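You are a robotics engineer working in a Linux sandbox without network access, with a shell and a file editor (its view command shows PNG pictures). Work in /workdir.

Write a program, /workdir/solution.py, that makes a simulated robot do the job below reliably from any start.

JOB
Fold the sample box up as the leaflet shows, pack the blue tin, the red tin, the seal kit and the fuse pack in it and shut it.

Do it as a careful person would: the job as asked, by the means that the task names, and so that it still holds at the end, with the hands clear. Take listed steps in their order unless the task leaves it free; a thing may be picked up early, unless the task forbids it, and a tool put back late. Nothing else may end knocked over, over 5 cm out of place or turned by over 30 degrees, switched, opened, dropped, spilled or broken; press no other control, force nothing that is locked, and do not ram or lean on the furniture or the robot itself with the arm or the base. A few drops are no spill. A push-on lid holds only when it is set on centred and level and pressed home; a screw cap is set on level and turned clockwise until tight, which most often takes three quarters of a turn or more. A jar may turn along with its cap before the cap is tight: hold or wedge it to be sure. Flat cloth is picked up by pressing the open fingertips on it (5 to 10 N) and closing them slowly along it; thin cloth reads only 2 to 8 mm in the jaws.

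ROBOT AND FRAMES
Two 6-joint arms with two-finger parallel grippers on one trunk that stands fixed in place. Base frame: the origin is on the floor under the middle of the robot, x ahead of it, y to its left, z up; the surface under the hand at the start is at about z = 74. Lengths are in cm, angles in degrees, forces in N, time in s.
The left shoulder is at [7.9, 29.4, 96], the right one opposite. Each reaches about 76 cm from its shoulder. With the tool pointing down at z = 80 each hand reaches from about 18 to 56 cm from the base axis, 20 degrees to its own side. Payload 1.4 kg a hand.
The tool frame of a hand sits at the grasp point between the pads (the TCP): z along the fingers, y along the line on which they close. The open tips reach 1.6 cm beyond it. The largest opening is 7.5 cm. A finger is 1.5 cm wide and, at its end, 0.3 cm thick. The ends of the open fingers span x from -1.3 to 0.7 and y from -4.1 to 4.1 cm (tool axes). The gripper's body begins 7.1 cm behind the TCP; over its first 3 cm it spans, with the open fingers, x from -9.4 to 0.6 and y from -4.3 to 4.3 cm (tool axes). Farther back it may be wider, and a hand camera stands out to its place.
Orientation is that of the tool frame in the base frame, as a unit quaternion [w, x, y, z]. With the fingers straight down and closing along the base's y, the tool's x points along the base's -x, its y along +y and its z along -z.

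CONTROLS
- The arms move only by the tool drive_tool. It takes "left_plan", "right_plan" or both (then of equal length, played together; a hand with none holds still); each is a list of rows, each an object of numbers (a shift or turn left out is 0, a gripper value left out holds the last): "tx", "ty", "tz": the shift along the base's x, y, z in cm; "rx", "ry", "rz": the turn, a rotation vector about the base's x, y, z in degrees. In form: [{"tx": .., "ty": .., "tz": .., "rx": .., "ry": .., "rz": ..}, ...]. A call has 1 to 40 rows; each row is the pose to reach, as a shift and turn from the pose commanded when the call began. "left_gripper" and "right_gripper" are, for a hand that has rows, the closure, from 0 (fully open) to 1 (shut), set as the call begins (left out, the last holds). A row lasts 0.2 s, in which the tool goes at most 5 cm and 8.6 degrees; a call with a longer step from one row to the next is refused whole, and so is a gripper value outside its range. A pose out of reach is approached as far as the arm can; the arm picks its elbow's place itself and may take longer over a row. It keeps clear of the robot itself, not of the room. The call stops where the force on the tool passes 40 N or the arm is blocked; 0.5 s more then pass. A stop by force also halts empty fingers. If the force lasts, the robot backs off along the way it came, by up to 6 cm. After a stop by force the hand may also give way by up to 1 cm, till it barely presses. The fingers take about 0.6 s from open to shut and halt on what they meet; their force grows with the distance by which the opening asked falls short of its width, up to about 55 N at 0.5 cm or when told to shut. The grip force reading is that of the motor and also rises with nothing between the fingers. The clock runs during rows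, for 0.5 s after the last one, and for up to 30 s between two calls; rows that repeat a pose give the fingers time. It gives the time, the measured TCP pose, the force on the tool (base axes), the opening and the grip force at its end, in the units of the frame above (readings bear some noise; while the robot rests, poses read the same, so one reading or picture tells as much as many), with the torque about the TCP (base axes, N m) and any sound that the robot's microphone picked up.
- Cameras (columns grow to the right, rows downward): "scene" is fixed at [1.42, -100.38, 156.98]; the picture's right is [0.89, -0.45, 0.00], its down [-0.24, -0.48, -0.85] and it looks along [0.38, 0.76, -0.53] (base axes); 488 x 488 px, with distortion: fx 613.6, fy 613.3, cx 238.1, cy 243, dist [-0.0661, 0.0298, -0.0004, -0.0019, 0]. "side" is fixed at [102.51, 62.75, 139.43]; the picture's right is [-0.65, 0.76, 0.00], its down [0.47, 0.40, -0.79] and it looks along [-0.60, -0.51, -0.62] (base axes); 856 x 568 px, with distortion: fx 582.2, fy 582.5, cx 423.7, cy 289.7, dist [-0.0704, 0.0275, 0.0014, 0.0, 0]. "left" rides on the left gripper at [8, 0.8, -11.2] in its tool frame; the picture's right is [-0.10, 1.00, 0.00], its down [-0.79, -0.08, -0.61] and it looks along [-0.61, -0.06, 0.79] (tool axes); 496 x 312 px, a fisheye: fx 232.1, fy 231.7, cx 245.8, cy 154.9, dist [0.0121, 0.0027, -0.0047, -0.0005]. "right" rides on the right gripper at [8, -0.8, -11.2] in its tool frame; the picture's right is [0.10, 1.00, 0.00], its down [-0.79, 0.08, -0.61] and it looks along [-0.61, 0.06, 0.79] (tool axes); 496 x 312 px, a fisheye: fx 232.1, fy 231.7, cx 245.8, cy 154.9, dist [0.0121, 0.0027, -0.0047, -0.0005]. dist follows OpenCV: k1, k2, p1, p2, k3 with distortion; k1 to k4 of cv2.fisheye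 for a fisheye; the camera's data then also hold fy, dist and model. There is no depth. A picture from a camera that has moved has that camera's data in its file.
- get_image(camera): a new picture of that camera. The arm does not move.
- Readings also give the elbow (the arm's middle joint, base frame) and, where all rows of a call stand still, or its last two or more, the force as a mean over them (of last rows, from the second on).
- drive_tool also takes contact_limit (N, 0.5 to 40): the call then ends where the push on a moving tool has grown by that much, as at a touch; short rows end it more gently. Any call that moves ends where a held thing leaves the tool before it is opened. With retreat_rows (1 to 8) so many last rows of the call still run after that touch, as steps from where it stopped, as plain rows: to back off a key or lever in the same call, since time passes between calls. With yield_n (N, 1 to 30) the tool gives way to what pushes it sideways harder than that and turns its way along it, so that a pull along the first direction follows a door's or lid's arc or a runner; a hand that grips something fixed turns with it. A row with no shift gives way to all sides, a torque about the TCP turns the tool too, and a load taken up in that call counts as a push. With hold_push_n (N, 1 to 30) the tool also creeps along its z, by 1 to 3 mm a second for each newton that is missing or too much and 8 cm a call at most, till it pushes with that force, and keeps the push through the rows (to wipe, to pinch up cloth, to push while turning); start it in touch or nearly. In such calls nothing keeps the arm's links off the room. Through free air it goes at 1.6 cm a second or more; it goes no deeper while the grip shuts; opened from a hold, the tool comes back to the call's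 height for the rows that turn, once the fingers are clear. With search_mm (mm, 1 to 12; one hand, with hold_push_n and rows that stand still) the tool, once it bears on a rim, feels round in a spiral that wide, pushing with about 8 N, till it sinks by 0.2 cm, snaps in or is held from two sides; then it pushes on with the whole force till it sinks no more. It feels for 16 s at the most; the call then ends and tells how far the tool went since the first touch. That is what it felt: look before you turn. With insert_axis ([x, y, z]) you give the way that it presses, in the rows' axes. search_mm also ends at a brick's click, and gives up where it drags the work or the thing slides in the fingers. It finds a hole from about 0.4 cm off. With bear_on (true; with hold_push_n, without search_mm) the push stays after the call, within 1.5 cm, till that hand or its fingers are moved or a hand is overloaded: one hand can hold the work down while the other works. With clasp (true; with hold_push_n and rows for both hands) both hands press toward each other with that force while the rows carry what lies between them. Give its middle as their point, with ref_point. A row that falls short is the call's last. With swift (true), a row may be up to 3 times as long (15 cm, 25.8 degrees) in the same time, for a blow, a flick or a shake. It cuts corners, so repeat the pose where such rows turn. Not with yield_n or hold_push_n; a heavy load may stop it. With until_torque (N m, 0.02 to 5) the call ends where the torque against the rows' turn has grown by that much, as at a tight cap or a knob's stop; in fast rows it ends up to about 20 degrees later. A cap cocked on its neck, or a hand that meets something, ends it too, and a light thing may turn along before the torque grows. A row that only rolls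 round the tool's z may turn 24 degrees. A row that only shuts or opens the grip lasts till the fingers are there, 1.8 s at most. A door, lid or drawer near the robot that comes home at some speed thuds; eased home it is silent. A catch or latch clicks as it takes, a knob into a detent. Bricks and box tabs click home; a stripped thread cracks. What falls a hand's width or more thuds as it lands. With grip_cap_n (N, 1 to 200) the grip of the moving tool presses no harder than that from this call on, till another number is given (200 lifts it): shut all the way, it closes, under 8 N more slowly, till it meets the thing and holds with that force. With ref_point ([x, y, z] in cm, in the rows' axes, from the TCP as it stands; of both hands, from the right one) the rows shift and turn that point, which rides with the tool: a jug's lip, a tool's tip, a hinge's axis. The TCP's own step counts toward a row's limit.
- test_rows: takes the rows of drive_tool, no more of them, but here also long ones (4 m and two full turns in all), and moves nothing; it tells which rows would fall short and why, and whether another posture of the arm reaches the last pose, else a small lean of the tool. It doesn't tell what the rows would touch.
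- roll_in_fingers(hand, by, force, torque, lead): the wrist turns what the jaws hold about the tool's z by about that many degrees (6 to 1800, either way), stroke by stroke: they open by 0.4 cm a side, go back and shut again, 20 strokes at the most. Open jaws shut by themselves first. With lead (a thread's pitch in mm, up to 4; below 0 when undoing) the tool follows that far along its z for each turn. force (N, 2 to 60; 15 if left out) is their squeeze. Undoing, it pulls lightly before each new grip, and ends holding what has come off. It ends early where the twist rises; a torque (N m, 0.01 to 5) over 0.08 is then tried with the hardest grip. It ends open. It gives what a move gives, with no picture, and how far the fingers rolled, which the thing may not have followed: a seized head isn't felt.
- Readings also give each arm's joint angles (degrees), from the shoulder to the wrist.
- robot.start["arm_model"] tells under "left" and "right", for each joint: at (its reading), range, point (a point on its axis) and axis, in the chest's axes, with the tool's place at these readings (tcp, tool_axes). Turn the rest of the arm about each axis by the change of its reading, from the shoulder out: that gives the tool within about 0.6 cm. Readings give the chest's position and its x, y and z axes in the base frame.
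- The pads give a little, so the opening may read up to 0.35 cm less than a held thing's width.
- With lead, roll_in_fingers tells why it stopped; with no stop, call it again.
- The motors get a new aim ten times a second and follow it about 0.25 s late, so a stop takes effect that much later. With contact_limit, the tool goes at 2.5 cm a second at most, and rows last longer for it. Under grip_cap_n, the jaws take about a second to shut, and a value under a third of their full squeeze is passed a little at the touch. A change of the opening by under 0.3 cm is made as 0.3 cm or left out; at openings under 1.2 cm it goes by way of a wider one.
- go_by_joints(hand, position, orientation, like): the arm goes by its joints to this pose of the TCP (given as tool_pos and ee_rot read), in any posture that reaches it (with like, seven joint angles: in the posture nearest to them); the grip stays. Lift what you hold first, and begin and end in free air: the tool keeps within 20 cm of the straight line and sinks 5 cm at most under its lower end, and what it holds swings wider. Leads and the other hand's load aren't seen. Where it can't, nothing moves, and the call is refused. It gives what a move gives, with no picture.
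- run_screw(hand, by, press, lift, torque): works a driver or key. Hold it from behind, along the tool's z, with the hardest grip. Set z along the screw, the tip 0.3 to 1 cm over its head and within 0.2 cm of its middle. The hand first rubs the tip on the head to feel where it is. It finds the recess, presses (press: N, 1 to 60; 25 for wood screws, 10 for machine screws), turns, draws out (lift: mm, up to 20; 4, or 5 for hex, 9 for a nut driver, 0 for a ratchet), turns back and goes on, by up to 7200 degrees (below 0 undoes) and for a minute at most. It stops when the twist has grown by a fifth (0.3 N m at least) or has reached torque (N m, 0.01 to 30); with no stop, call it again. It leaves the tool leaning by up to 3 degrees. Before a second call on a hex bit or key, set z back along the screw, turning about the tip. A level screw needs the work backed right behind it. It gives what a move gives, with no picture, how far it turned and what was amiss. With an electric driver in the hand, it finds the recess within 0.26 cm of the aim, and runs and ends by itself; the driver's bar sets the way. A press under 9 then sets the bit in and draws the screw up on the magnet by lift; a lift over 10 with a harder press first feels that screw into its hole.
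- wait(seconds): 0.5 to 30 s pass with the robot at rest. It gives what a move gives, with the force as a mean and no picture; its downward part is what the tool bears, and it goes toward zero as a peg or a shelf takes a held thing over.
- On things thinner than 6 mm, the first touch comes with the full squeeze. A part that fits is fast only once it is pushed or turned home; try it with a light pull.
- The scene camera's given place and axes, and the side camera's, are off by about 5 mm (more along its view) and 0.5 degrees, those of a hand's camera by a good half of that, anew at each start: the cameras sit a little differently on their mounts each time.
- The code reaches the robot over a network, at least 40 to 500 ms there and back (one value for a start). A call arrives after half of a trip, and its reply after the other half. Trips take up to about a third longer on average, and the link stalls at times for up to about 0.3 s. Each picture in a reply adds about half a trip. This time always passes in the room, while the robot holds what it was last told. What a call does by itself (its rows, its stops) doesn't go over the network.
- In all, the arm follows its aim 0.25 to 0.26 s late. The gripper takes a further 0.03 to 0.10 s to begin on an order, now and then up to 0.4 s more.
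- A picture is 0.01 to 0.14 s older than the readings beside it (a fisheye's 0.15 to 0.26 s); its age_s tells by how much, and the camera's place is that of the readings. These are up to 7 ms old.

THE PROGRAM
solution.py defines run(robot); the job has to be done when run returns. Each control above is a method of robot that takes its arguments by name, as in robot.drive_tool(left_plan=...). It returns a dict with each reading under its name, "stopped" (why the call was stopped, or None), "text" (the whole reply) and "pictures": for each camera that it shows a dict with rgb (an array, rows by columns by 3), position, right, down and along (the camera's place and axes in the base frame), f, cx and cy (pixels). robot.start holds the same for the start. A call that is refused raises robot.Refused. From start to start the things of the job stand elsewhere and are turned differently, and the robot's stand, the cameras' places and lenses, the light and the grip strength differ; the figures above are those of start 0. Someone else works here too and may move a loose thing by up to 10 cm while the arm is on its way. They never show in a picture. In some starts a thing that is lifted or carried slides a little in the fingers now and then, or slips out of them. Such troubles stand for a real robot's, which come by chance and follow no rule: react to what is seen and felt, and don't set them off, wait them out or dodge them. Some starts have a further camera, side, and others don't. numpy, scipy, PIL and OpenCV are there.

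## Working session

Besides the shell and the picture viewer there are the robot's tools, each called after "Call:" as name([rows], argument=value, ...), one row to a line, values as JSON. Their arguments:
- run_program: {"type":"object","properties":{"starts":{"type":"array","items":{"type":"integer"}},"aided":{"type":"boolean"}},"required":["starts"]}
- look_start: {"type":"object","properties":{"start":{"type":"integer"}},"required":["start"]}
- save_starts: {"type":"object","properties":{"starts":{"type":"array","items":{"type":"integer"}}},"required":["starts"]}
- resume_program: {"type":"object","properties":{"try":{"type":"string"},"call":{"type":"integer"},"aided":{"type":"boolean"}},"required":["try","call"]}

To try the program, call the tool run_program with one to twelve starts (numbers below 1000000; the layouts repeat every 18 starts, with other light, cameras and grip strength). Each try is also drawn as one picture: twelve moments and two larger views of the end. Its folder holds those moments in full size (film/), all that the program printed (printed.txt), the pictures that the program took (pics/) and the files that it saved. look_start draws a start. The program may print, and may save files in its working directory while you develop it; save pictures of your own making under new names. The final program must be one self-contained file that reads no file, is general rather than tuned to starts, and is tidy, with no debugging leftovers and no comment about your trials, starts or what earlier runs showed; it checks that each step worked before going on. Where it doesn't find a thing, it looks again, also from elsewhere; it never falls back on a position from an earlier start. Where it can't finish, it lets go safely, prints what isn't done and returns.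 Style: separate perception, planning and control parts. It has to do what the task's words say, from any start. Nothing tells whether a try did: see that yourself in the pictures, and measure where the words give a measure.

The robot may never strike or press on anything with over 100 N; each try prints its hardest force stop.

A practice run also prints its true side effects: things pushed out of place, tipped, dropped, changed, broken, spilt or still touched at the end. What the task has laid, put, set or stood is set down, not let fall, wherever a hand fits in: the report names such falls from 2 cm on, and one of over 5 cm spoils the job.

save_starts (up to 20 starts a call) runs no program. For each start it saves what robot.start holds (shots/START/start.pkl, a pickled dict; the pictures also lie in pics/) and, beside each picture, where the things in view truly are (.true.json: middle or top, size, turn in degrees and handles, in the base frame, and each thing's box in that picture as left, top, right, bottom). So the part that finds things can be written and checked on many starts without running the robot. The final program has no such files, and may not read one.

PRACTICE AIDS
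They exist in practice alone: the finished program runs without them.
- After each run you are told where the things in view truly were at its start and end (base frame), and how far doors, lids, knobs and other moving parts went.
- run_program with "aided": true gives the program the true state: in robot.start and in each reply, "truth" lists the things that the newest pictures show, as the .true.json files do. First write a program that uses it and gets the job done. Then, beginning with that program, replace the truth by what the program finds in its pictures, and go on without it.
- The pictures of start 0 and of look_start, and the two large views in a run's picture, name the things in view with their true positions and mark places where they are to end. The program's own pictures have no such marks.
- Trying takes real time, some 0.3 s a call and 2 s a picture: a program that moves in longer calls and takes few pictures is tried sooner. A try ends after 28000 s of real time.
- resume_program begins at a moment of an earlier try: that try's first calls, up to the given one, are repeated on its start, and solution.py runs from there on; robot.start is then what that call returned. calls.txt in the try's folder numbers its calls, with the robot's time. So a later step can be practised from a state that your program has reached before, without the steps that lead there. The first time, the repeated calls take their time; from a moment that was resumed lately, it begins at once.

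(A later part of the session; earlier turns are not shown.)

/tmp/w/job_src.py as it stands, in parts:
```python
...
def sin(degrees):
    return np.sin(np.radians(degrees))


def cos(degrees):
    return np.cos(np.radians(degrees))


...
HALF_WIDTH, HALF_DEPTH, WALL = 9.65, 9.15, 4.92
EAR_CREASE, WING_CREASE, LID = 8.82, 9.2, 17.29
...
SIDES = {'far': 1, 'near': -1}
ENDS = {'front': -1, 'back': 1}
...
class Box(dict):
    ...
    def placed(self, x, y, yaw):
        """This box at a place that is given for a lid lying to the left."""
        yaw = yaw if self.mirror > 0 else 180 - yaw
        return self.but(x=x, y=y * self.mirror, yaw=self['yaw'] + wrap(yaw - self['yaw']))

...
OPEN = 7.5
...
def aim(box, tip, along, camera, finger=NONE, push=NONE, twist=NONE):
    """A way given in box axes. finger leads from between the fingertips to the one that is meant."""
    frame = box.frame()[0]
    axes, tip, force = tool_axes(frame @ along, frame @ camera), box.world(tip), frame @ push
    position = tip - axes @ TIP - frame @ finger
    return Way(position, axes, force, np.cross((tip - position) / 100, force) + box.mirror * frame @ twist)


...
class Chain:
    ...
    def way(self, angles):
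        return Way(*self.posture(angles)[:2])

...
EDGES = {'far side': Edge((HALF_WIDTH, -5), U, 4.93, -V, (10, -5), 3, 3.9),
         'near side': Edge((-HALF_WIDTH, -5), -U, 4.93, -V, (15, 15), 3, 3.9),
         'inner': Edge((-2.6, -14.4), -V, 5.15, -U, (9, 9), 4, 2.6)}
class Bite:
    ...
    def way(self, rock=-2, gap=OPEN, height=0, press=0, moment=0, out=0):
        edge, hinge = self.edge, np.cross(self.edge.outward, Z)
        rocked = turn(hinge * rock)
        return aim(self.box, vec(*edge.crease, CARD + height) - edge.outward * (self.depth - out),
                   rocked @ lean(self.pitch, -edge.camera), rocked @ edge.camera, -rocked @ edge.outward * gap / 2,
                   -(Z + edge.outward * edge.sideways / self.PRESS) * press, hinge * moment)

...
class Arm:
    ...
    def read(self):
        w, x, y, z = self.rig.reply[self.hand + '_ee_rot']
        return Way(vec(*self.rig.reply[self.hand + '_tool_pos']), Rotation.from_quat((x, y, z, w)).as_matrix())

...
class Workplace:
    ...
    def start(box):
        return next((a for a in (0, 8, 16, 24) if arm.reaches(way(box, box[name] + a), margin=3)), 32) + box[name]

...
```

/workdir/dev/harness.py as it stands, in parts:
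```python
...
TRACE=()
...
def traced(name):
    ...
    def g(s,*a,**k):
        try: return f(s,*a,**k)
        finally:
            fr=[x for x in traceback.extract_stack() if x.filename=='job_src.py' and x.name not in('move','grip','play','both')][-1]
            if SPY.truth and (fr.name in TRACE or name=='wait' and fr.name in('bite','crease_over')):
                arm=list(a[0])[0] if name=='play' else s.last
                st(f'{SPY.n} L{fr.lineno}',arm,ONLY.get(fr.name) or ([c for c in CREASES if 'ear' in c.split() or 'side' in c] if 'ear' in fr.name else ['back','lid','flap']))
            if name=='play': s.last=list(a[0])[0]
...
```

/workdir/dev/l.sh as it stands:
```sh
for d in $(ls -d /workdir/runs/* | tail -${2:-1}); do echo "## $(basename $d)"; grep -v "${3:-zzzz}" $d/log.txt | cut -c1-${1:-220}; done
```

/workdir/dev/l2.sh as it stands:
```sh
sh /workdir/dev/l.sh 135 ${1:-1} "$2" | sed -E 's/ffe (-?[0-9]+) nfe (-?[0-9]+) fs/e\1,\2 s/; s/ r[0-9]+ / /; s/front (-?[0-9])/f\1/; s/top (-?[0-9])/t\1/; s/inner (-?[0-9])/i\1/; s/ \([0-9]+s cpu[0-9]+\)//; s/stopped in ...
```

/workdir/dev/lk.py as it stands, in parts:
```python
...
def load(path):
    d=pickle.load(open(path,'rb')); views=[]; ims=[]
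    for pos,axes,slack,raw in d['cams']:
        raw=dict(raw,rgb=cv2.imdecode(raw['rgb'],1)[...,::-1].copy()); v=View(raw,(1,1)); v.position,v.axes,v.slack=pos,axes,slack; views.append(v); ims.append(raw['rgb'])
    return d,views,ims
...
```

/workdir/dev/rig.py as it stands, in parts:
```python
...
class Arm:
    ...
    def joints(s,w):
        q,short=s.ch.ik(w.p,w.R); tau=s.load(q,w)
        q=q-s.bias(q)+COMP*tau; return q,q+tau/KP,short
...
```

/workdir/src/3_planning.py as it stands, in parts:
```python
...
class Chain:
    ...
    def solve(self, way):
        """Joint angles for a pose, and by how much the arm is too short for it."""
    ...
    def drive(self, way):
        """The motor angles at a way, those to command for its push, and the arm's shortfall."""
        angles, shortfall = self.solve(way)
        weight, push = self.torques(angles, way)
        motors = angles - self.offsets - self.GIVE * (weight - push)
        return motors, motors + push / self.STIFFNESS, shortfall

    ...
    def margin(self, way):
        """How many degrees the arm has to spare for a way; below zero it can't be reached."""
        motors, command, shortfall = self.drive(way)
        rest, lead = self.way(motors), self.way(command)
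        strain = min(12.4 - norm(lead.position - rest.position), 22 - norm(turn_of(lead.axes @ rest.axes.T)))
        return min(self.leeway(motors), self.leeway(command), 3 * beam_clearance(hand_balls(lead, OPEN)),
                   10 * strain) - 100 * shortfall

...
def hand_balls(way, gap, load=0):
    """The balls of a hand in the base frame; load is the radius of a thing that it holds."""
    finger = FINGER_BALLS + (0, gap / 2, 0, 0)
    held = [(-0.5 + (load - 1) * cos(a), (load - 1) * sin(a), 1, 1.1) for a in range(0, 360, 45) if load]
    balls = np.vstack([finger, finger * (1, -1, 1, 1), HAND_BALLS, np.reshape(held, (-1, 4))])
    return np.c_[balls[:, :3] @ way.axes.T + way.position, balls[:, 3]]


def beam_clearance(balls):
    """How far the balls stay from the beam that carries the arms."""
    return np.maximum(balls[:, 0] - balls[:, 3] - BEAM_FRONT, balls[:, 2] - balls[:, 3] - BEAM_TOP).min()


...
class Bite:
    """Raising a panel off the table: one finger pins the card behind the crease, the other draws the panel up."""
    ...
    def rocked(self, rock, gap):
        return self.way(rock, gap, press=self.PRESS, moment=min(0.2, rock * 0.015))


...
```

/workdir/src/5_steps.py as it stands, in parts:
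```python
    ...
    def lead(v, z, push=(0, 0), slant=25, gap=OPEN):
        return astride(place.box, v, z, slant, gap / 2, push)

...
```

Call:
run_program(starts=[0,4,6,8], aided=true)

```text
start 0: the program crashed; ended at 2 s after 1 calls; force stops 0; side effects: none; picture: runs/094_start0/film.png
truly, at the start (base frame, cm): sample box middle [46.0, 0.4, 74.1], turned 6.0 degrees; blue tin middle [54.4, -24.9, 74.9], turned -44.0 degrees; sample box inside top [46.0, 0.5, 74.3], turned 6.0 degrees; red tin middle [54.4, -38.9, 74.9], turned 2.0 degrees; seal kit middle [34.7, 40.5, 74.9], turned 44.0 degrees; fuse pack middle [63.2, 46.7, 74.9], turned -28.0 degrees; sample box left front ear middle [35.1, -12.5, 74.1], turned to -0.0 degrees (shut 90.0, open 0.0); sample box left lid wing middle [32.7, 22.2, 74.1], turned to 0.0 degrees (shut 90.0, open 0.0); sample box left side middle [34.0, -0.8, 74.1], turned to 0.0 degrees (shut 90.0, open 0.0); sample box left back ear middle [32.8, 10.7, 74.1], turned to 0.0 degrees (shut 90.0, open 0.0); sample box lid middle [43.8, 23.0, 74.1], turned to 0.0 degrees (shut 90.0, open 0.0); sample box back wall middle [44.9, 11.9, 74.1], turned to -0.0 degrees (shut 90.0, open 0.0); sample box front wall middle [47.2, -11.2, 74.1], turned to -0.0 degrees (shut 90.0, open 0.0); sample box wall top middle [47.4, -14.0, 74.1], turned to -0.0 degrees (shut 90.0, open 0.0); sample box lid flap middle [42.7, 33.6, 74.1], turned to 0.0 degrees (shut 90.0, open 0.0); sample box inner wall middle [47.7, -16.7, 74.1], turned to 0.0 degrees (shut 90.0, open 0.0)
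truly, at the end (base frame, cm): sample box middle [46.0, 0.4, 74.1], turned 6.0 degrees; blue tin middle [54.4, -24.9, 74.9], turned -44.0 degrees; sample box inside top [46.0, 0.5, 74.3], turned 6.0 degrees; red tin middle [54.4, -38.9, 74.9], turned 2.0 degrees; seal kit middle [34.7, 40.5, 74.9], turned 44.0 degrees; fuse pack middle [63.2, 46.7, 74.9], turned -28.0 degrees; sample box left lid wing middle [32.7, 22.2, 74.1], turned to 0.0 degrees (shut 90.0, open 0.0); sample box left back ear middle [32.8, 10.7, 74.1], turned to 0.0 degrees (shut 90.0, open 0.0); sample box lid middle [43.8, 23.0, 74.1], turned to 0.0 degrees (shut 90.0, open 0.0); sample box back wall middle [44.9, 11.9, 74.1], turned to -0.0 degrees (shut 90.0, open 0.0); sample box left front ear middle [35.1, -12.5, 74.1], turned to -0.0 degrees (shut 90.0, open 0.0); sample box lid flap middle [42.7, 33.6, 74.1], turned to 0.0 degrees (shut 90.0, open 0.0); sample box inner wall middle [47.7, -16.7, 74.1], turned to 0.0 degrees (shut 90.0, open 0.0); sample box wall top middle [47.4, -14.0, 74.1], turned to -0.0 degrees (shut 90.0, open 0.0); sample box left side middle [34.0, -0.8, 74.1], turned to 0.0 degrees (shut 90.0, open 0.0); sample box right lid wing middle [54.8, 24.4, 74.1], turned to 0.0 degrees (shut 90.0, open 0.0)
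truly, parts that move: sample box left front ear turns from 90 (shut) to 0 (open) degrees: -0 at the start, -0 to -0 on the way, -0 at the end; sample box left lid wing turns from 90 (shut) to 0 (open) degrees: 0 at the start, 0 to 0 on the way, 0 at the end; sample box left side turns from 90 (shut) to 0 (open) degrees: 0 at the start, 0 to 0 on the way, 0 at the end; sample box left back ear turns from 90 (shut) to 0 (open) degrees: 0 at the start, 0 to 0 on the way, 0 at the end; sample box lid turns from 90 (shut) to 0 (open) degrees: 0 at the start, 0 to 0 on the way, 0 at the end; sample box back wall turns from 90 (shut) to 0 (open) degrees: -0 at the start, -0 to -0 on the way, -0 at the end; sample box front wall turns from 90 (shut) to 0 (open) degrees: -0 at the start, -0 to -0 on the way, -0 at the end; sample box wall top turns from 90 (shut) to 0 (open) degrees: -0 at the start, -0 to -0 on the way, -0 at the end
Traceback (most recent call last):
  File "solution.py", line 9, in run
    w=Way(vec(pos[0],pos[1]*arm.side,pos[2]),DOWN); arm.move(w); q0=ch.solve(arm.command)[0]
                                                    ~~~~~~~~^^^
  File "job_src.py", line 1086, in move
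    self.rig.play({self: self.rows(ways, step, spin)}, gap, cap)
    ~~~~~~~~~~~~~^^^^^^^^^^^^^^^^^^^^^^^^^^^^^^^^^^^^^^^^^^^^^^^
  File "/workdir/dev/harness.py", line 86, in g
    fr=[x for x in traceback.extract_stack() if x.filename=='job_src.py' and x.name not in('move','grip','play','both')][-1]
       ~~~~~~~~~~~~~~~~~~~~~~~~~~~~~~~~~~~~~~~~~~~~~~~~~~~~~~~~~~~~~~~~~~~~~~~~~~~~~~~~~~~~~~~~~~~~~~~~~~~~~~~~~~~~~~~~~^^^^
IndexError: list index out of range

start 4: the program crashed; ended at 2 s after 1 calls; force stops 0; side effects: none; picture: runs/094_start4/film.png
truly, at the start (base frame, cm): sample box middle [40.9, 2.1, 74.1], turned 169.0 degrees; blue tin middle [56.0, -26.7, 74.9], turned 159.0 degrees; sample box inside top [40.8, 2.0, 74.3], turned 169.0 degrees; red tin middle [28.3, -38.5, 74.9], turned 125.0 degrees; seal kit middle [50.0, 26.9, 74.9], turned 166.0 degrees; fuse pack middle [29.4, 35.8, 74.9], turned 44.0 degrees; sample box right lid wing middle [25.5, -18.3, 74.1], turned to 0.0 degrees (shut 90.0, open 0.0); sample box lid middle [36.5, -20.2, 74.1], turned to 0.0 degrees (shut 90.0, open 0.0); sample box right front ear middle [31.2, 16.0, 74.1], turned to -0.0 degrees (shut 90.0, open 0.0); sample box right back ear middle [26.8, -6.9, 74.1], turned to 0.0 degrees (shut 90.0, open 0.0); sample box back wall middle [38.6, -9.3, 74.1], turned to -0.0 degrees (shut 90.0, open 0.0); sample box right side middle [29.0, 4.5, 74.1], turned to 0.0 degrees (shut 90.0, open 0.0); sample box lid flap middle [34.4, -30.6, 74.1], turned to 0.0 degrees (shut 90.0, open 0.0); sample box front wall middle [43.1, 13.6, 74.1], turned to -0.0 degrees (shut 90.0, open 0.0); sample box wall top middle [43.6, 16.3, 74.1], turned to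 -0.0 degrees (shut 90.0, open 0.0); sample box inner wall middle [44.2, 19.0, 74.1], turned to 0.0 degrees (shut 90.0, open 0.0)
truly, at the end (base frame, cm): sample box middle [40.9, 2.1, 74.1], turned 169.0 degrees; blue tin middle [56.0, -26.7, 74.9], turned 159.0 degrees; sample box inside top [40.8, 2.0, 74.3], turned 169.0 degrees; red tin middle [28.3, -38.5, 74.9], turned 125.0 degrees; seal kit middle [50.0, 26.9, 74.9], turned 166.0 degrees; fuse pack middle [29.4, 35.8, 74.9], turned 44.0 degrees; sample box lid flap middle [34.4, -30.6, 74.1], turned to 0.0 degrees (shut 90.0, open 0.0); sample box lid middle [36.5, -20.2, 74.1], turned to 0.0 degrees (shut 90.0, open 0.0); sample box right lid wing middle [25.5, -18.3, 74.1], turned to 0.0 degrees (shut 90.0, open 0.0); sample box left lid wing middle [47.3, -22.6, 74.1], turned to 0.0 degrees (shut 90.0, open 0.0); sample box right front ear middle [31.2, 16.0, 74.1], turned to -0.0 degrees (shut 90.0, open 0.0); sample box back wall middle [38.6, -9.3, 74.1], turned to -0.0 degrees (shut 90.0, open 0.0); sample box right back ear middle [26.8, -6.9, 74.1], turned to 0.0 degrees (shut 90.0, open 0.0); sample box right side middle [29.0, 4.5, 74.1], turned to 0.0 degrees (shut 90.0, open 0.0); sample box front wall middle [43.1, 13.6, 74.1], turned to -0.0 degrees (shut 90.0, open 0.0); sample box wall top middle [43.6, 16.3, 74.1], turned to -0.0 degrees (shut 90.0, open 0.0)
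truly, parts that move: sample box right lid wing turns from 90 (shut) to 0 (open) degrees: 0 at the start, 0 to 0 on the way, 0 at the end; sample box lid turns from 90 (shut) to 0 (open) degrees: 0 at the start, 0 to 0 on the way, 0 at the end; sample box right front ear turns from 90 (shut) to 0 (open) degrees: -0 at the start, -0 to -0 on the way, -0 at the end; sample box right back ear turns from 90 (shut) to 0 (open) degrees: 0 at the start, 0 to 0 on the way, 0 at the end; sample box back wall turns from 90 (shut) to 0 (open) degrees: -0 at the start, -0 to -0 on the way, -0 at the end; sample box right side turns from 90 (shut) to 0 (open) degrees: 0 at the start, 0 to 0 on the way, 0 at the end; sample box lid flap turns from 90 (shut) to 0 (open) degrees: 0 at the start, 0 to 0 on the way, 0 at the end; sample box front wall turns from 90 (shut) to 0 (open) degrees: -0 at the start, -0 to -0 on the way, -0 at the end
Traceback (most recent call last):
  File "solution.py", line 9, in run
    w=Way(vec(pos[0],pos[1]*arm.side,pos[2]),DOWN); arm.move(w); q0=ch.solve(arm.command)[0]
                                                    ~~~~~~~~^^^
  File "job_src.py", line 1086, in move
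    self.rig.play({self: self.rows(ways, step, spin)}, gap, cap)
    ~~~~~~~~~~~~~^^^^^^^^^^^^^^^^^^^^^^^^^^^^^^^^^^^^^^^^^^^^^^^
  File "/workdir/dev/harness.py", line 86, in g
    fr=[x for x in traceback.extract_stack() if x.filename=='job_src.py' and x.name not in('move','grip','play','both')][-1]
       ~~~~~~~~~~~~~~~~~~~~~~~~~~~~~~~~~~~~~~~~~~~~~~~~~~~~~~~~~~~~~~~~~~~~~~~~~~~~~~~~~~~~~~~~~~~~~~~~~~~~~~~~~~~~~~~~~^^^^
IndexError: list index out of range

start 6: the program crashed; ended at 1 s after 1 calls; force stops 0; side effects: none; picture: runs/094_start6/film.png
truly, at the start (base frame, cm): sample box middle [39.1, -6.4, 74.1], turned 10.0 degrees; blue tin middle [49.8, -34.0, 74.9], turned -15.0 degrees; sample box inside top [39.0, -6.2, 74.3], turned 10.0 degrees; red tin middle [41.3, -41.3, 74.9], turned -170.0 degrees; seal kit middle [56.4, 25.5, 74.9], turned 14.0 degrees; fuse pack middle [43.1, 35.6, 74.9], turned 116.0 degrees; sample box inner wall middle [41.9, -23.3, 74.1], turned to 0.0 degrees (shut 90.0, open 0.0); sample box back wall middle [37.1, 5.1, 74.1], turned to -0.0 degrees (shut 90.0, open 0.0); sample box lid middle [35.3, 16.0, 74.1], turned to 0.0 degrees (shut 90.0, open 0.0); sample box wall top middle [41.4, -20.6, 74.1], turned to -0.0 degrees (shut 90.0, open 0.0); sample box left lid wing middle [24.3, 14.5, 74.1], turned to 0.0 degrees (shut 90.0, open 0.0); sample box front wall middle [41.0, -17.9, 74.1], turned to -0.0 degrees (shut 90.0, open 0.0); sample box left back ear middle [25.2, 3.0, 74.1], turned to 0.0 degrees (shut 90.0, open 0.0); sample box left front ear middle [29.1, -20.0, 74.1], turned to -0.0 degrees (shut 90.0, open 0.0); sample box right lid wing middle [46.2, 18.2, 74.1], turned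 to 0.0 degrees (shut 90.0, open 0.0); sample box lid flap middle [33.5, 26.5, 74.1], turned to 0.0 degrees (shut 90.0, open 0.0)
truly, at the end (base frame, cm): sample box middle [39.1, -6.4, 74.1], turned 10.0 degrees; blue tin middle [49.8, -34.0, 74.9], turned -15.0 degrees; sample box inside top [39.0, -6.2, 74.3], turned 10.0 degrees; red tin middle [41.3, -41.3, 74.9], turned -170.0 degrees; seal kit middle [56.4, 25.5, 74.9], turned 14.0 degrees; fuse pack middle [43.1, 35.6, 74.9], turned 116.0 degrees; sample box left front ear middle [29.1, -20.0, 74.1], turned to -0.0 degrees (shut 90.0, open 0.0); sample box back wall middle [37.1, 5.1, 74.1], turned to -0.0 degrees (shut 90.0, open 0.0); sample box inner wall middle [41.9, -23.3, 74.1], turned to 0.0 degrees (shut 90.0, open 0.0); sample box lid middle [35.3, 16.0, 74.1], turned to 0.0 degrees (shut 90.0, open 0.0); sample box left lid wing middle [24.3, 14.5, 74.1], turned to 0.0 degrees (shut 90.0, open 0.0); sample box wall top middle [41.4, -20.6, 74.1], turned to -0.0 degrees (shut 90.0, open 0.0); sample box left back ear middle [25.2, 3.0, 74.1], turned to 0.0 degrees (shut 90.0, open 0.0); sample box front wall middle [41.0, -17.9, 74.1], turned to -0.0 degrees (shut 90.0, open 0.0); sample box right lid wing middle [46.2, 18.2, 74.1], turned to 0.0 degrees (shut 90.0, open 0.0); sample box lid flap middle [33.5, 26.5, 74.1], turned to 0.0 degrees (shut 90.0, open 0.0)
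truly, parts that move: sample box inner wall turns from 90 (shut) to 0 (open) degrees: 0 at the start, 0 to 0 on the way, 0 at the end; sample box back wall turns from 90 (shut) to 0 (open) degrees: -0 at the start, -0 to -0 on the way, -0 at the end; sample box lid turns from 90 (shut) to 0 (open) degrees: 0 at the start, 0 to 0 on the way, 0 at the end; sample box wall top turns from 90 (shut) to 0 (open) degrees: -0 at the start, -0 to -0 on the way, -0 at the end; sample box left lid wing turns from 90 (shut) to 0 (open) degrees: 0 at the start, 0 to 0 on the way, 0 at the end; sample box front wall turns from 90 (shut) to 0 (open) degrees: -0 at the start, -0 to -0 on the way, -0 at the end; sample box left back ear turns from 90 (shut) to 0 (open) degrees: 0 at the start, 0 to 0 on the way, 0 at the end; sample box left front ear turns from 90 (shut) to 0 (open) degrees: -0 at the start, -0 to -0 on the way, -0 at the end
Traceback (most recent call last):
  File "solution.py", line 9, in run
    w=Way(vec(pos[0],pos[1]*arm.side,pos[2]),DOWN); arm.move(w); q0=ch.solve(arm.command)[0]
                                                    ~~~~~~~~^^^
  File "job_src.py", line 1086, in move
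    self.rig.play({self: self.rows(ways, step, spin)}, gap, cap)
    ~~~~~~~~~~~~~^^^^^^^^^^^^^^^^^^^^^^^^^^^^^^^^^^^^^^^^^^^^^^^
  File "/workdir/dev/harness.py", line 86, in g
    fr=[x for x in traceback.extract_stack() if x.filename=='job_src.py' and x.name not in('move','grip','play','both')][-1]
       ~~~~~~~~~~~~~~~~~~~~~~~~~~~~~~~~~~~~~~~~~~~~~~~~~~~~~~~~~~~~~~~~~~~~~~~~~~~~~~~~~~~~~~~~~~~~~~~~~~~~~~~~~~~~~~~~~^^^^
IndexError: list index out of range

start 8: the program crashed; ended at 2 s after 1 calls; force stops 0; side effects: none; picture: runs/094_start8/film.png
truly, at the start (base frame, cm): sample box middle [36.0, -8.8, 74.1], turned -2.0 degrees; blue tin middle [41.6, -39.4, 74.9], turned -21.0 degrees; sample box inside top [36.0, -8.6, 74.3], turned -2.0 degrees; red tin middle [25.1, -39.5, 74.9], turned -125.0 degrees; seal kit middle [55.2, 25.8, 74.9], turned -145.0 degrees; fuse pack middle [23.4, 33.8, 74.9], turned 161.0 degrees; sample box wall top middle [35.6, -23.2, 74.1], turned to -0.0 degrees (shut 90.0, open 0.0); sample box front wall middle [35.7, -20.4, 74.1], turned to -0.0 degrees (shut 90.0, open 0.0); sample box inner wall middle [35.5, -26.0, 74.1], turned to 0.0 degrees (shut 90.0, open 0.0); sample box left front ear middle [23.6, -20.2, 74.1], turned to -0.0 degrees (shut 90.0, open 0.0); sample box right front ear middle [47.8, -20.9, 74.1], turned to -0.0 degrees (shut 90.0, open 0.0); sample box left side middle [23.9, -8.4, 74.1], turned to 0.0 degrees (shut 90.0, open 0.0); sample box right side middle [48.1, -9.2, 74.1], turned to 0.0 degrees (shut 90.0, open 0.0); sample box lid flap middle [37.1, 24.5, 74.1], turned to 0.0 degrees (shut 90.0, open 0.0); sample box back wall middle [36.4, 2.8, 74.1], turned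 to -0.0 degrees (shut 90.0, open 0.0); sample box left back ear middle [24.3, 3.1, 74.1], turned to 0.0 degrees (shut 90.0, open 0.0)
truly, at the end (base frame, cm): sample box middle [36.0, -8.8, 74.1], turned -2.0 degrees; blue tin middle [41.6, -39.4, 74.9], turned -21.0 degrees; sample box inside top [36.0, -8.6, 74.3], turned -2.0 degrees; red tin middle [25.1, -39.5, 74.9], turned -125.0 degrees; seal kit middle [55.2, 25.8, 74.9], turned -145.0 degrees; fuse pack middle [23.4, 33.8, 74.9], turned 161.0 degrees; sample box inner wall middle [35.5, -26.0, 74.1], turned to 0.0 degrees (shut 90.0, open 0.0); sample box wall top middle [35.6, -23.2, 74.1], turned to -0.0 degrees (shut 90.0, open 0.0); sample box front wall middle [35.7, -20.4, 74.1], turned to -0.0 degrees (shut 90.0, open 0.0); sample box left front ear middle [23.6, -20.2, 74.1], turned to -0.0 degrees (shut 90.0, open 0.0); sample box right front ear middle [47.8, -20.9, 74.1], turned to -0.0 degrees (shut 90.0, open 0.0); sample box left side middle [23.9, -8.4, 74.1], turned to 0.0 degrees (shut 90.0, open 0.0); sample box lid flap middle [37.1, 24.5, 74.1], turned to 0.0 degrees (shut 90.0, open 0.0); sample box right side middle [48.1, -9.2, 74.1], turned to 0.0 degrees (shut 90.0, open 0.0); sample box back wall middle [36.4, 2.8, 74.1], turned to -0.0 degrees (shut 90.0, open 0.0); sample box left back ear middle [24.3, 3.1, 74.1], turned to 0.0 degrees (shut 90.0, open 0.0)
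truly, parts that move: sample box wall top turns from 90 (shut) to 0 (open) degrees: -0 at the start, -0 to -0 on the way, -0 at the end; sample box front wall turns from 90 (shut) to 0 (open) degrees: -0 at the start, -0 to -0 on the way, -0 at the end; sample box inner wall turns from 90 (shut) to 0 (open) degrees: 0 at the start, 0 to 0 on the way, 0 at the end; sample box left front ear turns from 90 (shut) to 0 (open) degrees: -0 at the start, -0 to -0 on the way, -0 at the end; sample box right front ear turns from 90 (shut) to 0 (open) degrees: -0 at the start, -0 to -0 on the way, -0 at the end; sample box left side turns from 90 (shut) to 0 (open) degrees: 0 at the start, 0 to 0 on the way, 0 at the end; sample box right side turns from 90 (shut) to 0 (open) degrees: 0 at the start, 0 to 0 on the way, 0 at the end; sample box lid flap turns from 90 (shut) to 0 (open) degrees: 0 at the start, 0 to 0 on the way, 0 at the end
Traceback (most recent call last):
  File "solution.py", line 9, in run
    w=Way(vec(pos[0],pos[1]*arm.side,pos[2]),DOWN); arm.move(w); q0=ch.solve(arm.command)[0]
                                                    ~~~~~~~~^^^
  File "job_src.py", line 1086, in move
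    self.rig.play({self: self.rows(ways, step, spin)}, gap, cap)
    ~~~~~~~~~~~~~^^^^^^^^^^^^^^^^^^^^^^^^^^^^^^^^^^^^^^^^^^^^^^^
  File "/workdir/dev/harness.py", line 86, in g
    fr=[x for x in traceback.extract_stack() if x.filename=='job_src.py' and x.name not in('move','grip','play','both')][-1]
       ~~~~~~~~~~~~~~~~~~~~~~~~~~~~~~~~~~~~~~~~~~~~~~~~~~~~~~~~~~~~~~~~~~~~~~~~~~~~~~~~~~~~~~~~~~~~~~~~~~~~~~~~~~~~~~~~~^^^^
IndexError: list index out of range
```

```bash
cd /workdir; sh dev/l.sh 200 4
```

```text
## 094_start0
## 094_start4
## 094_start6
## 094_start8
```

```bash
cd /workdir; python3 - <<'EOF'
p='dev/harness.py'; s=open(p).read()
s=s.replace("fr=[x for x in traceback.extract_stack() if x.filename=='job_src.py' and x.name not in('move','grip','play','both')][-1]","fr=[x for i,x in enumerate(traceback.extract_stack()) if not i or x.filename=='job_src.py' and x.name not in('move','grip','play','both','settle')][-1]")
s=s.replace("if SPY.truth and (fr.name in TRACE","if SPY and SPY.truth and (fr.name in TRACE")
open(p,'w').write(s)
EOF
cat dev/joints.txt | head -20; python3 -c "
import pickle;d=pickle.load(open('shots/0/start.pkl','rb'));print(list(d))"
```

```text
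['stopped', 'text', 't', 'left_tool_pos', 'left_ee_rot', 'left_ft_force', 'left_ft_torque', 'left_finger_gap', 'left_finger_force', 'left_joint angles', 'left_elbow', 'right_tool_pos', 'right_ee_rot', 'right_ft_force', 'right_ft_torque', 'right_finger_gap', 'right_finger_force', 'right_joint angles', 'right_elbow', 'chest position', 'chest axes', 'pictures', 'arm_model']
```

Call:
run_program(starts=[0,8], aided=true)

```text
start 0: the program ran to its end; ended at 48 s after 26 calls; force stops 0; side effects: none; picture: runs/095_start0/film.png
truly, at the start (base frame, cm): sample box middle [46.0, 0.4, 74.1], turned 6.0 degrees; blue tin middle [54.4, -24.9, 74.9], turned -44.0 degrees; sample box inside top [46.0, 0.5, 74.3], turned 6.0 degrees; red tin middle [54.4, -38.9, 74.9], turned 2.0 degrees; seal kit middle [34.7, 40.5, 74.9], turned 44.0 degrees; fuse pack middle [63.2, 46.7, 74.9], turned -28.0 degrees; sample box left front ear middle [35.1, -12.5, 74.1], turned to -0.0 degrees (shut 90.0, open 0.0); sample box left lid wing middle [32.7, 22.2, 74.1], turned to 0.0 degrees (shut 90.0, open 0.0); sample box left side middle [34.0, -0.8, 74.1], turned to 0.0 degrees (shut 90.0, open 0.0); sample box left back ear middle [32.8, 10.7, 74.1], turned to 0.0 degrees (shut 90.0, open 0.0); sample box lid middle [43.8, 23.0, 74.1], turned to 0.0 degrees (shut 90.0, open 0.0); sample box back wall middle [44.9, 11.9, 74.1], turned to -0.0 degrees (shut 90.0, open 0.0); sample box front wall middle [47.2, -11.2, 74.1], turned to -0.0 degrees (shut 90.0, open 0.0); sample box wall top middle [47.4, -14.0, 74.1], turned to -0.0 degrees (shut 90.0, open 0.0); sample box lid flap middle [42.7, 33.6, 74.1], turned to 0.0 degrees (shut 90.0, open 0.0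); sample box inner wall middle [47.7, -16.7, 74.1], turned to 0.0 degrees (shut 90.0, open 0.0)
truly, at the end (base frame, cm): sample box middle [46.0, 0.4, 74.1], turned 6.0 degrees; blue tin middle [54.4, -24.9, 74.9], turned -44.0 degrees; sample box inside top [46.0, 0.5, 74.3], turned 6.0 degrees; red tin middle [54.4, -38.9, 74.9], turned 2.0 degrees; seal kit middle [34.7, 40.5, 74.9], turned 44.0 degrees; fuse pack middle [63.2, 46.7, 74.9], turned -28.0 degrees; sample box left lid wing middle [32.7, 22.2, 74.1], turned to 0.0 degrees (shut 90.0, open 0.0); sample box lid flap middle [42.7, 33.6, 74.1], turned to 0.0 degrees (shut 90.0, open 0.0); sample box lid middle [43.8, 23.0, 74.1], turned to 0.0 degrees (shut 90.0, open 0.0); sample box left front ear middle [35.1, -12.5, 74.1], turned to -0.0 degrees (shut 90.0, open 0.0); sample box left back ear middle [32.8, 10.7, 74.1], turned to 0.0 degrees (shut 90.0, open 0.0); sample box inner wall middle [47.7, -16.7, 74.1], turned to 0.0 degrees (shut 90.0, open 0.0); sample box back wall middle [44.9, 11.9, 74.1], turned to -0.0 degrees (shut 90.0, open 0.0); sample box wall top middle [47.4, -14.0, 74.1], turned to -0.0 degrees (shut 90.0, open 0.0); sample box right lid wing middle [54.8, 24.4, 74.1], turned to 0.0 degrees (shut 90.0, open 0.0); sample box front wall middle [47.2, -11.2, 74.1], turned to -0.0 degrees (shut 90.0, open 0.0)
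truly, parts that move: sample box left front ear turns from 90 (shut) to 0 (open) degrees: -0 at the start, -0 to -0 on the way, -0 at the end; sample box left lid wing turns from 90 (shut) to 0 (open) degrees: 0 at the start, 0 to 0 on the way, 0 at the end; sample box left side turns from 90 (shut) to 0 (open) degrees: 0 at the start, 0 to 0 on the way, 0 at the end; sample box left back ear turns from 90 (shut) to 0 (open) degrees: 0 at the start, 0 to 0 on the way, 0 at the end; sample box lid turns from 90 (shut) to 0 (open) degrees: 0 at the start, 0 to 0 on the way, 0 at the end; sample box back wall turns from 90 (shut) to 0 (open) degrees: -0 at the start, -0 to -0 on the way, -0 at the end; sample box front wall turns from 90 (shut) to 0 (open) degrees: -0 at the start, -0 to -0 on the way, -0 at the end; sample box wall top turns from 90 (shut) to 0 (open) degrees: -0 at the start, -0 to -0 on the way, -0 at the end

start 8: the program ran to its end; ended at 57 s after 26 calls; force stops 0; side effects: none; picture: runs/095_start8/film.png
truly, at the start (base frame, cm): sample box middle [36.0, -8.8, 74.1], turned -2.0 degrees; blue tin middle [41.6, -39.4, 74.9], turned -21.0 degrees; sample box inside top [36.0, -8.6, 74.3], turned -2.0 degrees; red tin middle [25.1, -39.5, 74.9], turned -125.0 degrees; seal kit middle [55.2, 25.8, 74.9], turned -145.0 degrees; fuse pack middle [23.4, 33.8, 74.9], turned 161.0 degrees; sample box wall top middle [35.6, -23.2, 74.1], turned to -0.0 degrees (shut 90.0, open 0.0); sample box front wall middle [35.7, -20.4, 74.1], turned to -0.0 degrees (shut 90.0, open 0.0); sample box inner wall middle [35.5, -26.0, 74.1], turned to 0.0 degrees (shut 90.0, open 0.0); sample box left front ear middle [23.6, -20.2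, 74.1], turned to -0.0 degrees (shut 90.0, open 0.0); sample box right front ear middle [47.8, -20.9, 74.1], turned to -0.0 degrees (shut 90.0, open 0.0); sample box left side middle [23.9, -8.4, 74.1], turned to 0.0 degrees (shut 90.0, open 0.0); sample box right side middle [48.1, -9.2, 74.1], turned to 0.0 degrees (shut 90.0, open 0.0); sample box lid flap middle [37.1, 24.5, 74.1], turned to 0.0 degrees (shut 90.0, open 0.0); sample box back wall middle [36.4, 2.8, 74.1], turned to -0.0 degrees (shut 90.0, open 0.0); sample box left back ear middle [24.3, 3.1, 74.1], turned to 0.0 degrees (shut 90.0, open 0.0)
truly, at the end (base frame, cm): sample box middle [36.0, -8.8, 74.1], turned -2.0 degrees; blue tin middle [41.6, -39.4, 74.9], turned -21.0 degrees; sample box inside top [36.0, -8.6, 74.3], turned -2.0 degrees; red tin middle [25.1, -39.5, 74.9], turned -125.0 degrees; seal kit middle [55.2, 25.8, 74.9], turned -145.0 degrees; fuse pack middle [23.4, 33.8, 74.9], turned 161.0 degrees; sample box inner wall middle [35.5, -26.0, 74.1], turned to 0.0 degrees (shut 90.0, open 0.0); sample box wall top middle [35.6, -23.2, 74.1], turned to -0.0 degrees (shut 90.0, open 0.0); sample box lid flap middle [37.1, 24.5, 74.1], turned to 0.0 degrees (shut 90.0, open 0.0); sample box front wall middle [35.7, -20.4, 74.1], turned to -0.0 degrees (shut 90.0, open 0.0); sample box left front ear middle [23.6, -20.2, 74.1], turned to -0.0 degrees (shut 90.0, open 0.0); sample box left lid wing middle [25.7, 14.6, 74.1], turned to 0.0 degrees (shut 90.0, open 0.0); sample box lid middle [36.8, 13.9, 74.1], turned to 0.0 degrees (shut 90.0, open 0.0); sample box right front ear middle [47.8, -20.9, 74.1], turned to -0.0 degrees (shut 90.0, open 0.0); sample box left side middle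 [23.9, -8.4, 74.1], turned to 0.0 degrees (shut 90.0, open 0.0); sample box right lid wing middle [47.9, 13.9, 74.1], turned to 0.0 degrees (shut 90.0, open 0.0)
truly, parts that move: sample box wall top turns from 90 (shut) to 0 (open) degrees: -0 at the start, -0 to -0 on the way, -0 at the end; sample box front wall turns from 90 (shut) to 0 (open) degrees: -0 at the start, -0 to -0 on the way, -0 at the end; sample box inner wall turns from 90 (shut) to 0 (open) degrees: 0 at the start, 0 to 0 on the way, 0 at the end; sample box left front ear turns from 90 (shut) to 0 (open) degrees: -0 at the start, -0 to -0 on the way, -0 at the end; sample box right front ear turns from 90 (shut) to 0 (open) degrees: -0 at the start, -0 to -0 on the way, -0 at the end; sample box left side turns from 90 (shut) to 0 (open) degrees: 0 at the start, 0 to 0 on the way, 0 at the end; sample box right side turns from 90 (shut) to 0 (open) degrees: 0 at the start, 0 to 0 on the way, 0 at the end; sample box lid flap turns from 90 (shut) to 0 (open) degrees: 0 at the start, 0 to 0 on the way, 0 at the end
```

```bash
cd /workdir; sh dev/l.sh 200 2
```

```text
## 095_start0
r (31, 30, 92) lag [0.35, 0.17, 0.15, 0.28, 0.46, 0.38] bias [0.07, -0.14, 0.13, -0.05, 0.08, 0.2] creep 0.35
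r (45, 12, 88) lag [0.22, 0.56, 0.5, 0.07, 0.43, 0.29] bias [-0.13, -0.03, 0.12, -0.1, 0.11, -0.02] creep 0.14
l (31, 30, 92) lag [0.18, 0.4, 0.31, 0.22, 0.19, 0.14] bias [-0.14, 0.1, 0.01, 0.05, -0.1, -0.05] creep 0.12
l (45, 12, 88) lag [0.19, 0.57, 0.71, -0.02, 0.35, 0.37] bias [-0.15, -0.07, 0.24, -0.14, -0.01, -0.21] creep 0.16
## 095_start8
r (31, 30, 92) lag [0.22, 0.34, 0.33, 0.12, 0.28, 0.3] bias [-0.07, -0.1, 0.07, -0.01, -0.0, 0.01] creep 0.12
r (45, 12, 88) lag [0.14, 0.49, 0.2, 0.09, 0.2, 0.39] bias [-0.07, -0.32, 0.68, -0.47, 0.03, 0.0] creep 0.35
l (31, 30, 92) lag [0.18, 0.24, 0.18, 0.39, 0.35, 0.33] bias [-0.01, 0.17, -0.18, 0.25, 0.13, -0.02] creep 0.12
l (45, 12, 88) lag [0.08, 0.34, 0.08, 0.35, 0.33, 0.28] bias [-0.13, 0.18, -0.24, 0.25, 0.08, -0.22] creep 0.56
```

```bash
cd /workdir/dev; cat > t.py <<'EOF'
from dry import *
for run_ in ('093_start0','093_start8','093_start4'):
    p=load(run_,4); a=p.front
    box=p.box.placed(35.3,-4,-5)
    print(run_,a.chain.offsets,a.chain.limits.T, a.chain.joints[0])
    for ang in (0,20,75):
        b=Bite(box,EDGES['far side'],ang)
        for nm,w in (('h8',b.way(height=8)),('h0',b.way()),('press',b.way(press=24,moment=-.5)),('r20',b.rocked(20,5)),('r36',b.rocked(36,3))):
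            m,c,s=a.chain.drive(w); print(ang,nm,m,c,'%.1f'%s,'%.1f'%a.chain.margin(w))
    break
EOF
python3 t.py
```

```text
093_start0 [-0.3 -0.2 -0.6  2.   1.9 -1.1] [[-148.  -88.    2.  -88.    2. -118.]
 [ 173.  118.  175.   88.  178.  118.]] [  6.  -30.   91.9]
0 h8 [ 27.9  47.   69.   57.9  78.6 -55.8] [ 27.9  47.   69.   57.9  78.6 -55.8] 0.0 30.1
0 h0 [ 27.9  53.7  75.8  44.4  78.6 -55.8] [ 27.9  53.7  75.8  44.4  78.6 -55.8] 0.0 43.6
0 press [ 27.9  54.6  75.8  44.5  78.4 -55.8] [ 28.4  62.1  80.   45.   76.4 -55.6] 0.0 32.6
0 r20 [ 34.6  38.6 108.4  10.8  92.2 -52.3] [ 35.1  45.7 113.   19.9  86.1 -49.9] 0.0 -0.5
0 r36 [ 40.5  35.8 125.  -14.1 104.2 -52.1] [ 41.   42.8 129.6   1.3  94.  -47.9] 0.0 -65.0
20 h8 [ 32.7  58.8  49.6  74.1  90.9 -51.5] [ 32.7  58.8  49.6  74.1  90.9 -51.5] 0.0 13.9
20 h0 [ 32.7  64.3  57.5  60.7  90.9 -51.5] [ 32.7  64.3  57.5  60.7  90.9 -51.5] 0.0 27.3
20 press [ 32.7  65.2  57.5  59.9  90.4 -51.5] [ 33.2  72.7  61.1  54.5  83.2 -50.6] 0.0 28.1
20 r20 [ 39.3  47.4  93.3  26.9 104.8 -45.8] [ 39.8  54.4  97.2  28.5  93.9 -42.3] 0.0 22.8
20 r36 [ 44.8  43.2 109.8   5.  117.3 -43.5] [ 45.3  50.1 113.8  11.7 102.2 -38.6] 0.0 -3.0
75 h8 [ 34.7  52.1  62.2  68.3  90.7 -49.5] [ 34.7  52.1  62.2  68.3  90.7 -49.5] 0.0 19.7
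75 h0 [ 34.7  58.7  68.7  55.2  90.7 -49.5] [ 34.7  58.7  68.7  55.2  90.7 -49.5] 0.0 32.8
75 press [ 34.7  59.5  68.7  54.4  90.2 -49.5] [ 35.2  66.7  72.1  48.7  83.3 -48.7] 0.0 33.6
75 r20 [ 41.9  44.3  99.3  24.7 105.3 -43.1] [ 42.4  50.8 103.   25.6  94.4 -39.6] 0.0 30.8
75 r36 [ 47.9  41.  114.1   4.5 118.4 -40.2] [ 48.4  47.4 117.8  10.  103.  -35.2] 0.0 8.5
```

```bash
cd /workdir; f(){ sed -n "/== ck5/,\$p" runs/093_start$1/log.txt | sed -E 's/; the commanded.*//; s/stopped in row [0-9]+ //; s/ v3 s0\.[0-9]+//; s/ [fn]be -?[0-9]+//g; s/ r[0-9] / /' | cut -c1-130 | head -$2; }; f 4 12; f 8 30
```

```text
== ck5 n272 t431 (168s cpu7) raise the far side (35.1,3.7,-175) fs 83 ffe -2 ns 85 nfe -11
 look 284 e(0.0,0.2,-0) at(35.1,3.7,-175) ffe -3/-2
 285 L1582 l [10.4 -14.7 2.5] d[0.3 -0.4 -0.4] F[0 1 -2] g5.11 fs 83 ffe -2 ns 85 nfe -11
 286 L1583 l [10.1 -14.7 2.3] d[0.3 -0.4 -0.6] F[3 2 0] g2.11 fs 83 ffe -2 ns 85 nfe -11
PRINT 286 fold the front ears in: the far front ear is not between the fingers (35.1,3.7,-175) fs 83 ffe -2 ns 85 nfe -11
 right r [-0.3 16.8 0.4] d[-0.4 0.6 0.1] F[2 -2 -17] g0.02 x 35
 left l [10.1 -14.7 2.3] d[0.3 -0.4 -0.6] F[3 2 0] g2.11 x 35
 look 297 e(0.2,-0.1,-0) at(35.2,3.8,-175) ffe -5/-3 nfe -10/-11
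 look 303 v1 s0.85 e(-0.1,0.4,-0) at(35.2,3.8,-175)
 look 309 e(0.1,-0.0,-0) at(35.2,3.8,-175) ffe -4/-3
 310 L1582 l [10.5 -14.4 2.5] d[0.3 -0.4 -0.4] F[0 -1 -1] g4.99 fs 83 ffe -3 ns 85 nfe -11
 311 L1583 l [10.2 -14.5 2.2] d[0.3 -0.5 -0.7] F[-4 -2 1] g2.52 fs 83 ffe -3 ns 85 nfe -11
== ck5 n259 t500 (182s cpu6) raise the far side (33.8,-2.7,-7) fs 88 ffe -26 ns 86 nfe -12
 look 271 e(-0.4,0.3,0) at(33.8,-2.7,-7) ffe -26/-26
 272 L1582 r [11.5 -13.8 2.4] d[-0.8 0.1 -0.5] F[-1 0 0] g5.02 fs 88 ffe -26 ns 86 nfe -12
 273 L1583 r [12 -13.7 2.1] d[-0.3 0.2 -0.8] F[0 0 1] g0.23 fs 89 ffe -27 ns 86 nfe -12
 275 L1586 r [7.3 -5 2 ] d[-2.6 -1.4 -0.9] r10 F[3 4 -2] g0.36 fs 90 ffe 143 ns 86 nfe -12
 276 L1588 r [5.3 -9.7 2.2] d[-1.4 -0.6 -0.7] F[-2 -4 1] g0.23 fs 87 ffe 83 ns 86 nfe -12
 277 L1589 r [5.7 -9.4 2.1] d[-1 -0.3 -0.8] F[4 3 0] g2.54 fs 87 ffe 77 ns 86 nfe -12
 278 L1590 r [5.8 -9.4 6.7] d[-0.9 -0.3 -1.2] F[-3 -2 3] g2.54 fs 87 ffe 77 ns 86 nfe -12
 look 283 e(-0.4,-0.0,1) at(32.8,-2.3,-12) nfe -11/-12
 TEXT 284 552.6 ['right SHORT: row 2 (row 2: joint 6 at its end (1 is at the shoulder); short by 1.2 cm and 1.0 degrees)']
 284 L1582 r [-8.1 -12.7 5.9] d[0 0 0] F[0 1 -2] g5.05 fs 87 ffe 77 ns 86 nfe -12
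PRINT 284 fold the front ears in: a move was cut short (out of reach) (32.8,-2.3,-12) front 1 back -1 lid 1 fs 87 ffe 77 ns 86 nfe
 right r [-8.1 -12.7 5.9] d[0 0 0] F[0 1 -2] g5.05 x 33
 left l [0.1 16.8 0.4] d[-0.1 0.9 0.1] F[1 0 -17] g0.00 x 33
 look 296 e(-0.5,0.3,1) at(32.8,-2.3,-12) ffe 81/77 nfe -13/-12
 look 320 e(-0.4,0.1,1) at(34.6,-3.9,-6) nfe -12/-12
 321 L1582 r [-8.7 -12.5 3 ] d[0 -0 0.1] F[0 0 -2] g4.95 fs 89 ffe 59 ns 86 nfe -11
 322 L1583 r [-8.5 -12.6 2.8] d[0.1 -0.1 -0.1] F[0 0 0] g0.23 fs 89 ffe 59 ns 86 nfe 12
 324 L1586 r [-8.2 -5 2.7] d[-0 0.2 -0.2] F[-1 -2 -1] g0.23 fs 89 ffe 59 ns 90 nfe 162
 325 L1588 r [-5.5 -8.9 2.6] d[0.2 0.1 -0.3] F[-5 -2 1] g0.23 fs 89 ffe 59 ns 90 nfe 89
 326 L1589 r [-5.6 -9.1 2.6] d[0.1 -0.1 -0.3] F[-1 -2 0] g2.51 fs 89 ffe 59 ns 87 nfe 86
 327 L1590 r [-5.8 -9.3 7.4] d[-0.2 -0.3 -0.5] F[1 -1 3] g2.51 fs 89 ffe 59 ns 87 nfe 86
== ck6 n328 t641 (145s cpu7) fold the front ears in (34.6,-3.9,-6) fs 89 ffe 59 ns 87 nfe 86
 look 338 e(-0.5,0.1,1) at(34.6,-3.9,-6)/-26
 339 L1582 l [13 13.3 3 ] d[0.3 0.1 0.1] F[-4 2 -1] g4.95 fs 89 ffe 59 ns 87 nfe 86
 340 L1583 l [12.9 13.4 2.7] d[0.2 0.2 -0.2] F[0 0 1] g0.23 fs 89 ffe 59 ns 87 nfe 86
 342 L1586 l [8.3 3.1 2.8] d[-0.3 -0.5 -0.1] F[1 0 0] g0.23 fs 89 ffe 59 ns 87 nfe 86
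 343 L1588 l [4.6 8.7 2.8] d[-0.4 -0.1 -0.1] F[9 -4 0] g0.23 fs 89 ffe 59 ns 87 nfe 86
 344 L1589 l [4.9 8.8 2.7] d[-0.1 -0 -0.2] F[0 -1 0] g2.54 fs 89 ffe 59 ns 87 nfe 86
 345 L1590 l [5 8.8 7.3] d[-0.1 -0 -0.6] F[7 -4 1] g2.54 fs 89 ffe 59 ns 87 nfe 86
```

```bash
cd /workdir/dev; cat > t.py <<'EOF'
from dry import *
p=load('093_start8',4); a=p.front
for x in (38.5,39.2,40.5,42):
  box=p.box.placed(x,-4,0)
  b=Bite(box,EDGES['near side'],26); w=b.way(press=24,moment=-.5); m,c,s=a.chain.drive(w); lead=a.chain.way(c)
  print(x,c,lead.position,'%.1f beam %.1f'%(a.chain.margin(w),beam_clearance(hand_balls(lead,OPEN))))
for nm,st_ in (('near side',(40.5,-4,0)),('near side',(42.5,-4,0)),('near side',(38.5,-4,0)),('far side',(34.5,-4,-5)),('far side',(36,-4,-5))):
  for pit in (-5,5,15):
    box=p.box.placed(*st_); b=Bite(box,EDGES[nm],75); b.depth=5.6; b.pitch=pit
    print(nm,st_,pit,[round(a.chain.margin(b.rocked(r,3.5))) for r in (20,32,36,40,44,48)])
def way(box,side,end,angle):
    inward,out=-U*SIDES[side],V*ENDS[end]
    along = out * cos(angle) + inward * sin(angle)
    tip = out * EAR_CREASE - inward * (HALF_WIDTH) + along * (5.2 if side == 'far' else 3.7) + Z * (2.9)
    return aim(box, tip, -Z, along * SIDES[side])
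for st_ in ((35.3,-4,-5),(37,-4,-5),(37,-4,0),(39,-4,0)):
  box=p.box.placed(*st_)
  print(st_,[(s[0]+e[0],[(round((p.front if e=='front' else p.back).chain.solve(way(box,s,e,t))[0][5]),round((p.front if e=='front' else p.back).chain.margin(way(box,s,e,t)))) for t in (-10,163)]) for e in ENDS for s in SIDES])
EOF
python3 t.py
```

```text
38.5 [ 45.4  28.3 135.9  12.4  78.7 -42.9] [ 23.4 -11.9  72.9] 3.4 beam 1.1
39.2 [ 44.4  29.1 134.7  13.1  78.5 -43.9] [ 24.1 -11.8  72.8] 5.4 beam 1.8
40.5 [ 42.7  30.7 132.2  14.3  78.1 -45.6] [ 25.2 -11.8  72.6] 9.0 beam 3.0
42 [ 40.9  32.6 129.3  15.8  77.7 -47.4] [ 26.6 -11.7  72.4] 13.2 beam 4.4
near side (40.5, -4, 0) -5 [22, 3, -5, -16, -133, -259]
near side (40.5, -4, 0) 5 [30, 12, 5, -3, -14, -114]
near side (40.5, -4, 0) 15 [38, 19, 13, 6, -3, -13]
near side (42.5, -4, 0) -5 [18, -4, -43, -175, -304, -430]
near side (42.5, -4, 0) 5 [26, 6, -3, -18, -158, -293]
near side (42.5, -4, 0) 15 [34, 14, 7, -2, -14, -138]
near side (38.5, -4, 0) -5 [26, 9, 2, -5, -14, -89]
near side (38.5, -4, 0) 5 [34, 17, 10, 4, -4, -13]
near side (38.5, -4, 0) 15 [41, 24, 18, 11, 4, -3]
far side (34.5, -4, -5) -5 [26, 19, 17, 11, 5, 0]
far side (34.5, -4, -5) 5 [20, -9, -18, -25, -29, -32]
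far side (34.5, -4, -5) 15 [-11, -54, -64, -71, -76, -78]
far side (36, -4, -5) -5 [30, 18, 12, 4, -1, -6]
far side (36, -4, -5) 5 [16, -16, -25, -32, -38, -41]
far side (36, -4, -5) 15 [-16, -61, -71, -79, -85, -88]
(35.3, -4, -5) [('ff', [(-72, 43), (102, 16)]), ('nf', [(135, -18), (-18, 12)]), ('fb', [(-72, 29), (101, 15)]), ('nb', [(133, -17), (-22, 14)])]
(37, -4, -5) [('ff', [(-73, 40), (101, 17)]), ('nf', [(133, -15), (-20, 17)]), ('fb', [(-73, 26), (100, 17)]), ('nb', [(131, -14), (-24, 19)])]
(37, -4, 0) [('ff', [(-77, 39), (96, 21)]), ('nf', [(124, -6), (-26, 17)]), ('fb', [(-69, 29), (105, 12)]), ('nb', [(140, -23), (-19, 19)])]
(39, -4, 0) [('ff', [(-78, 35), (95, 22)]), ('nf', [(122, -4), (-28, 23)]), ('fb', [(-70, 24), (104, 13)]), ('nb', [(137, -20), (-21, 25)])]
```

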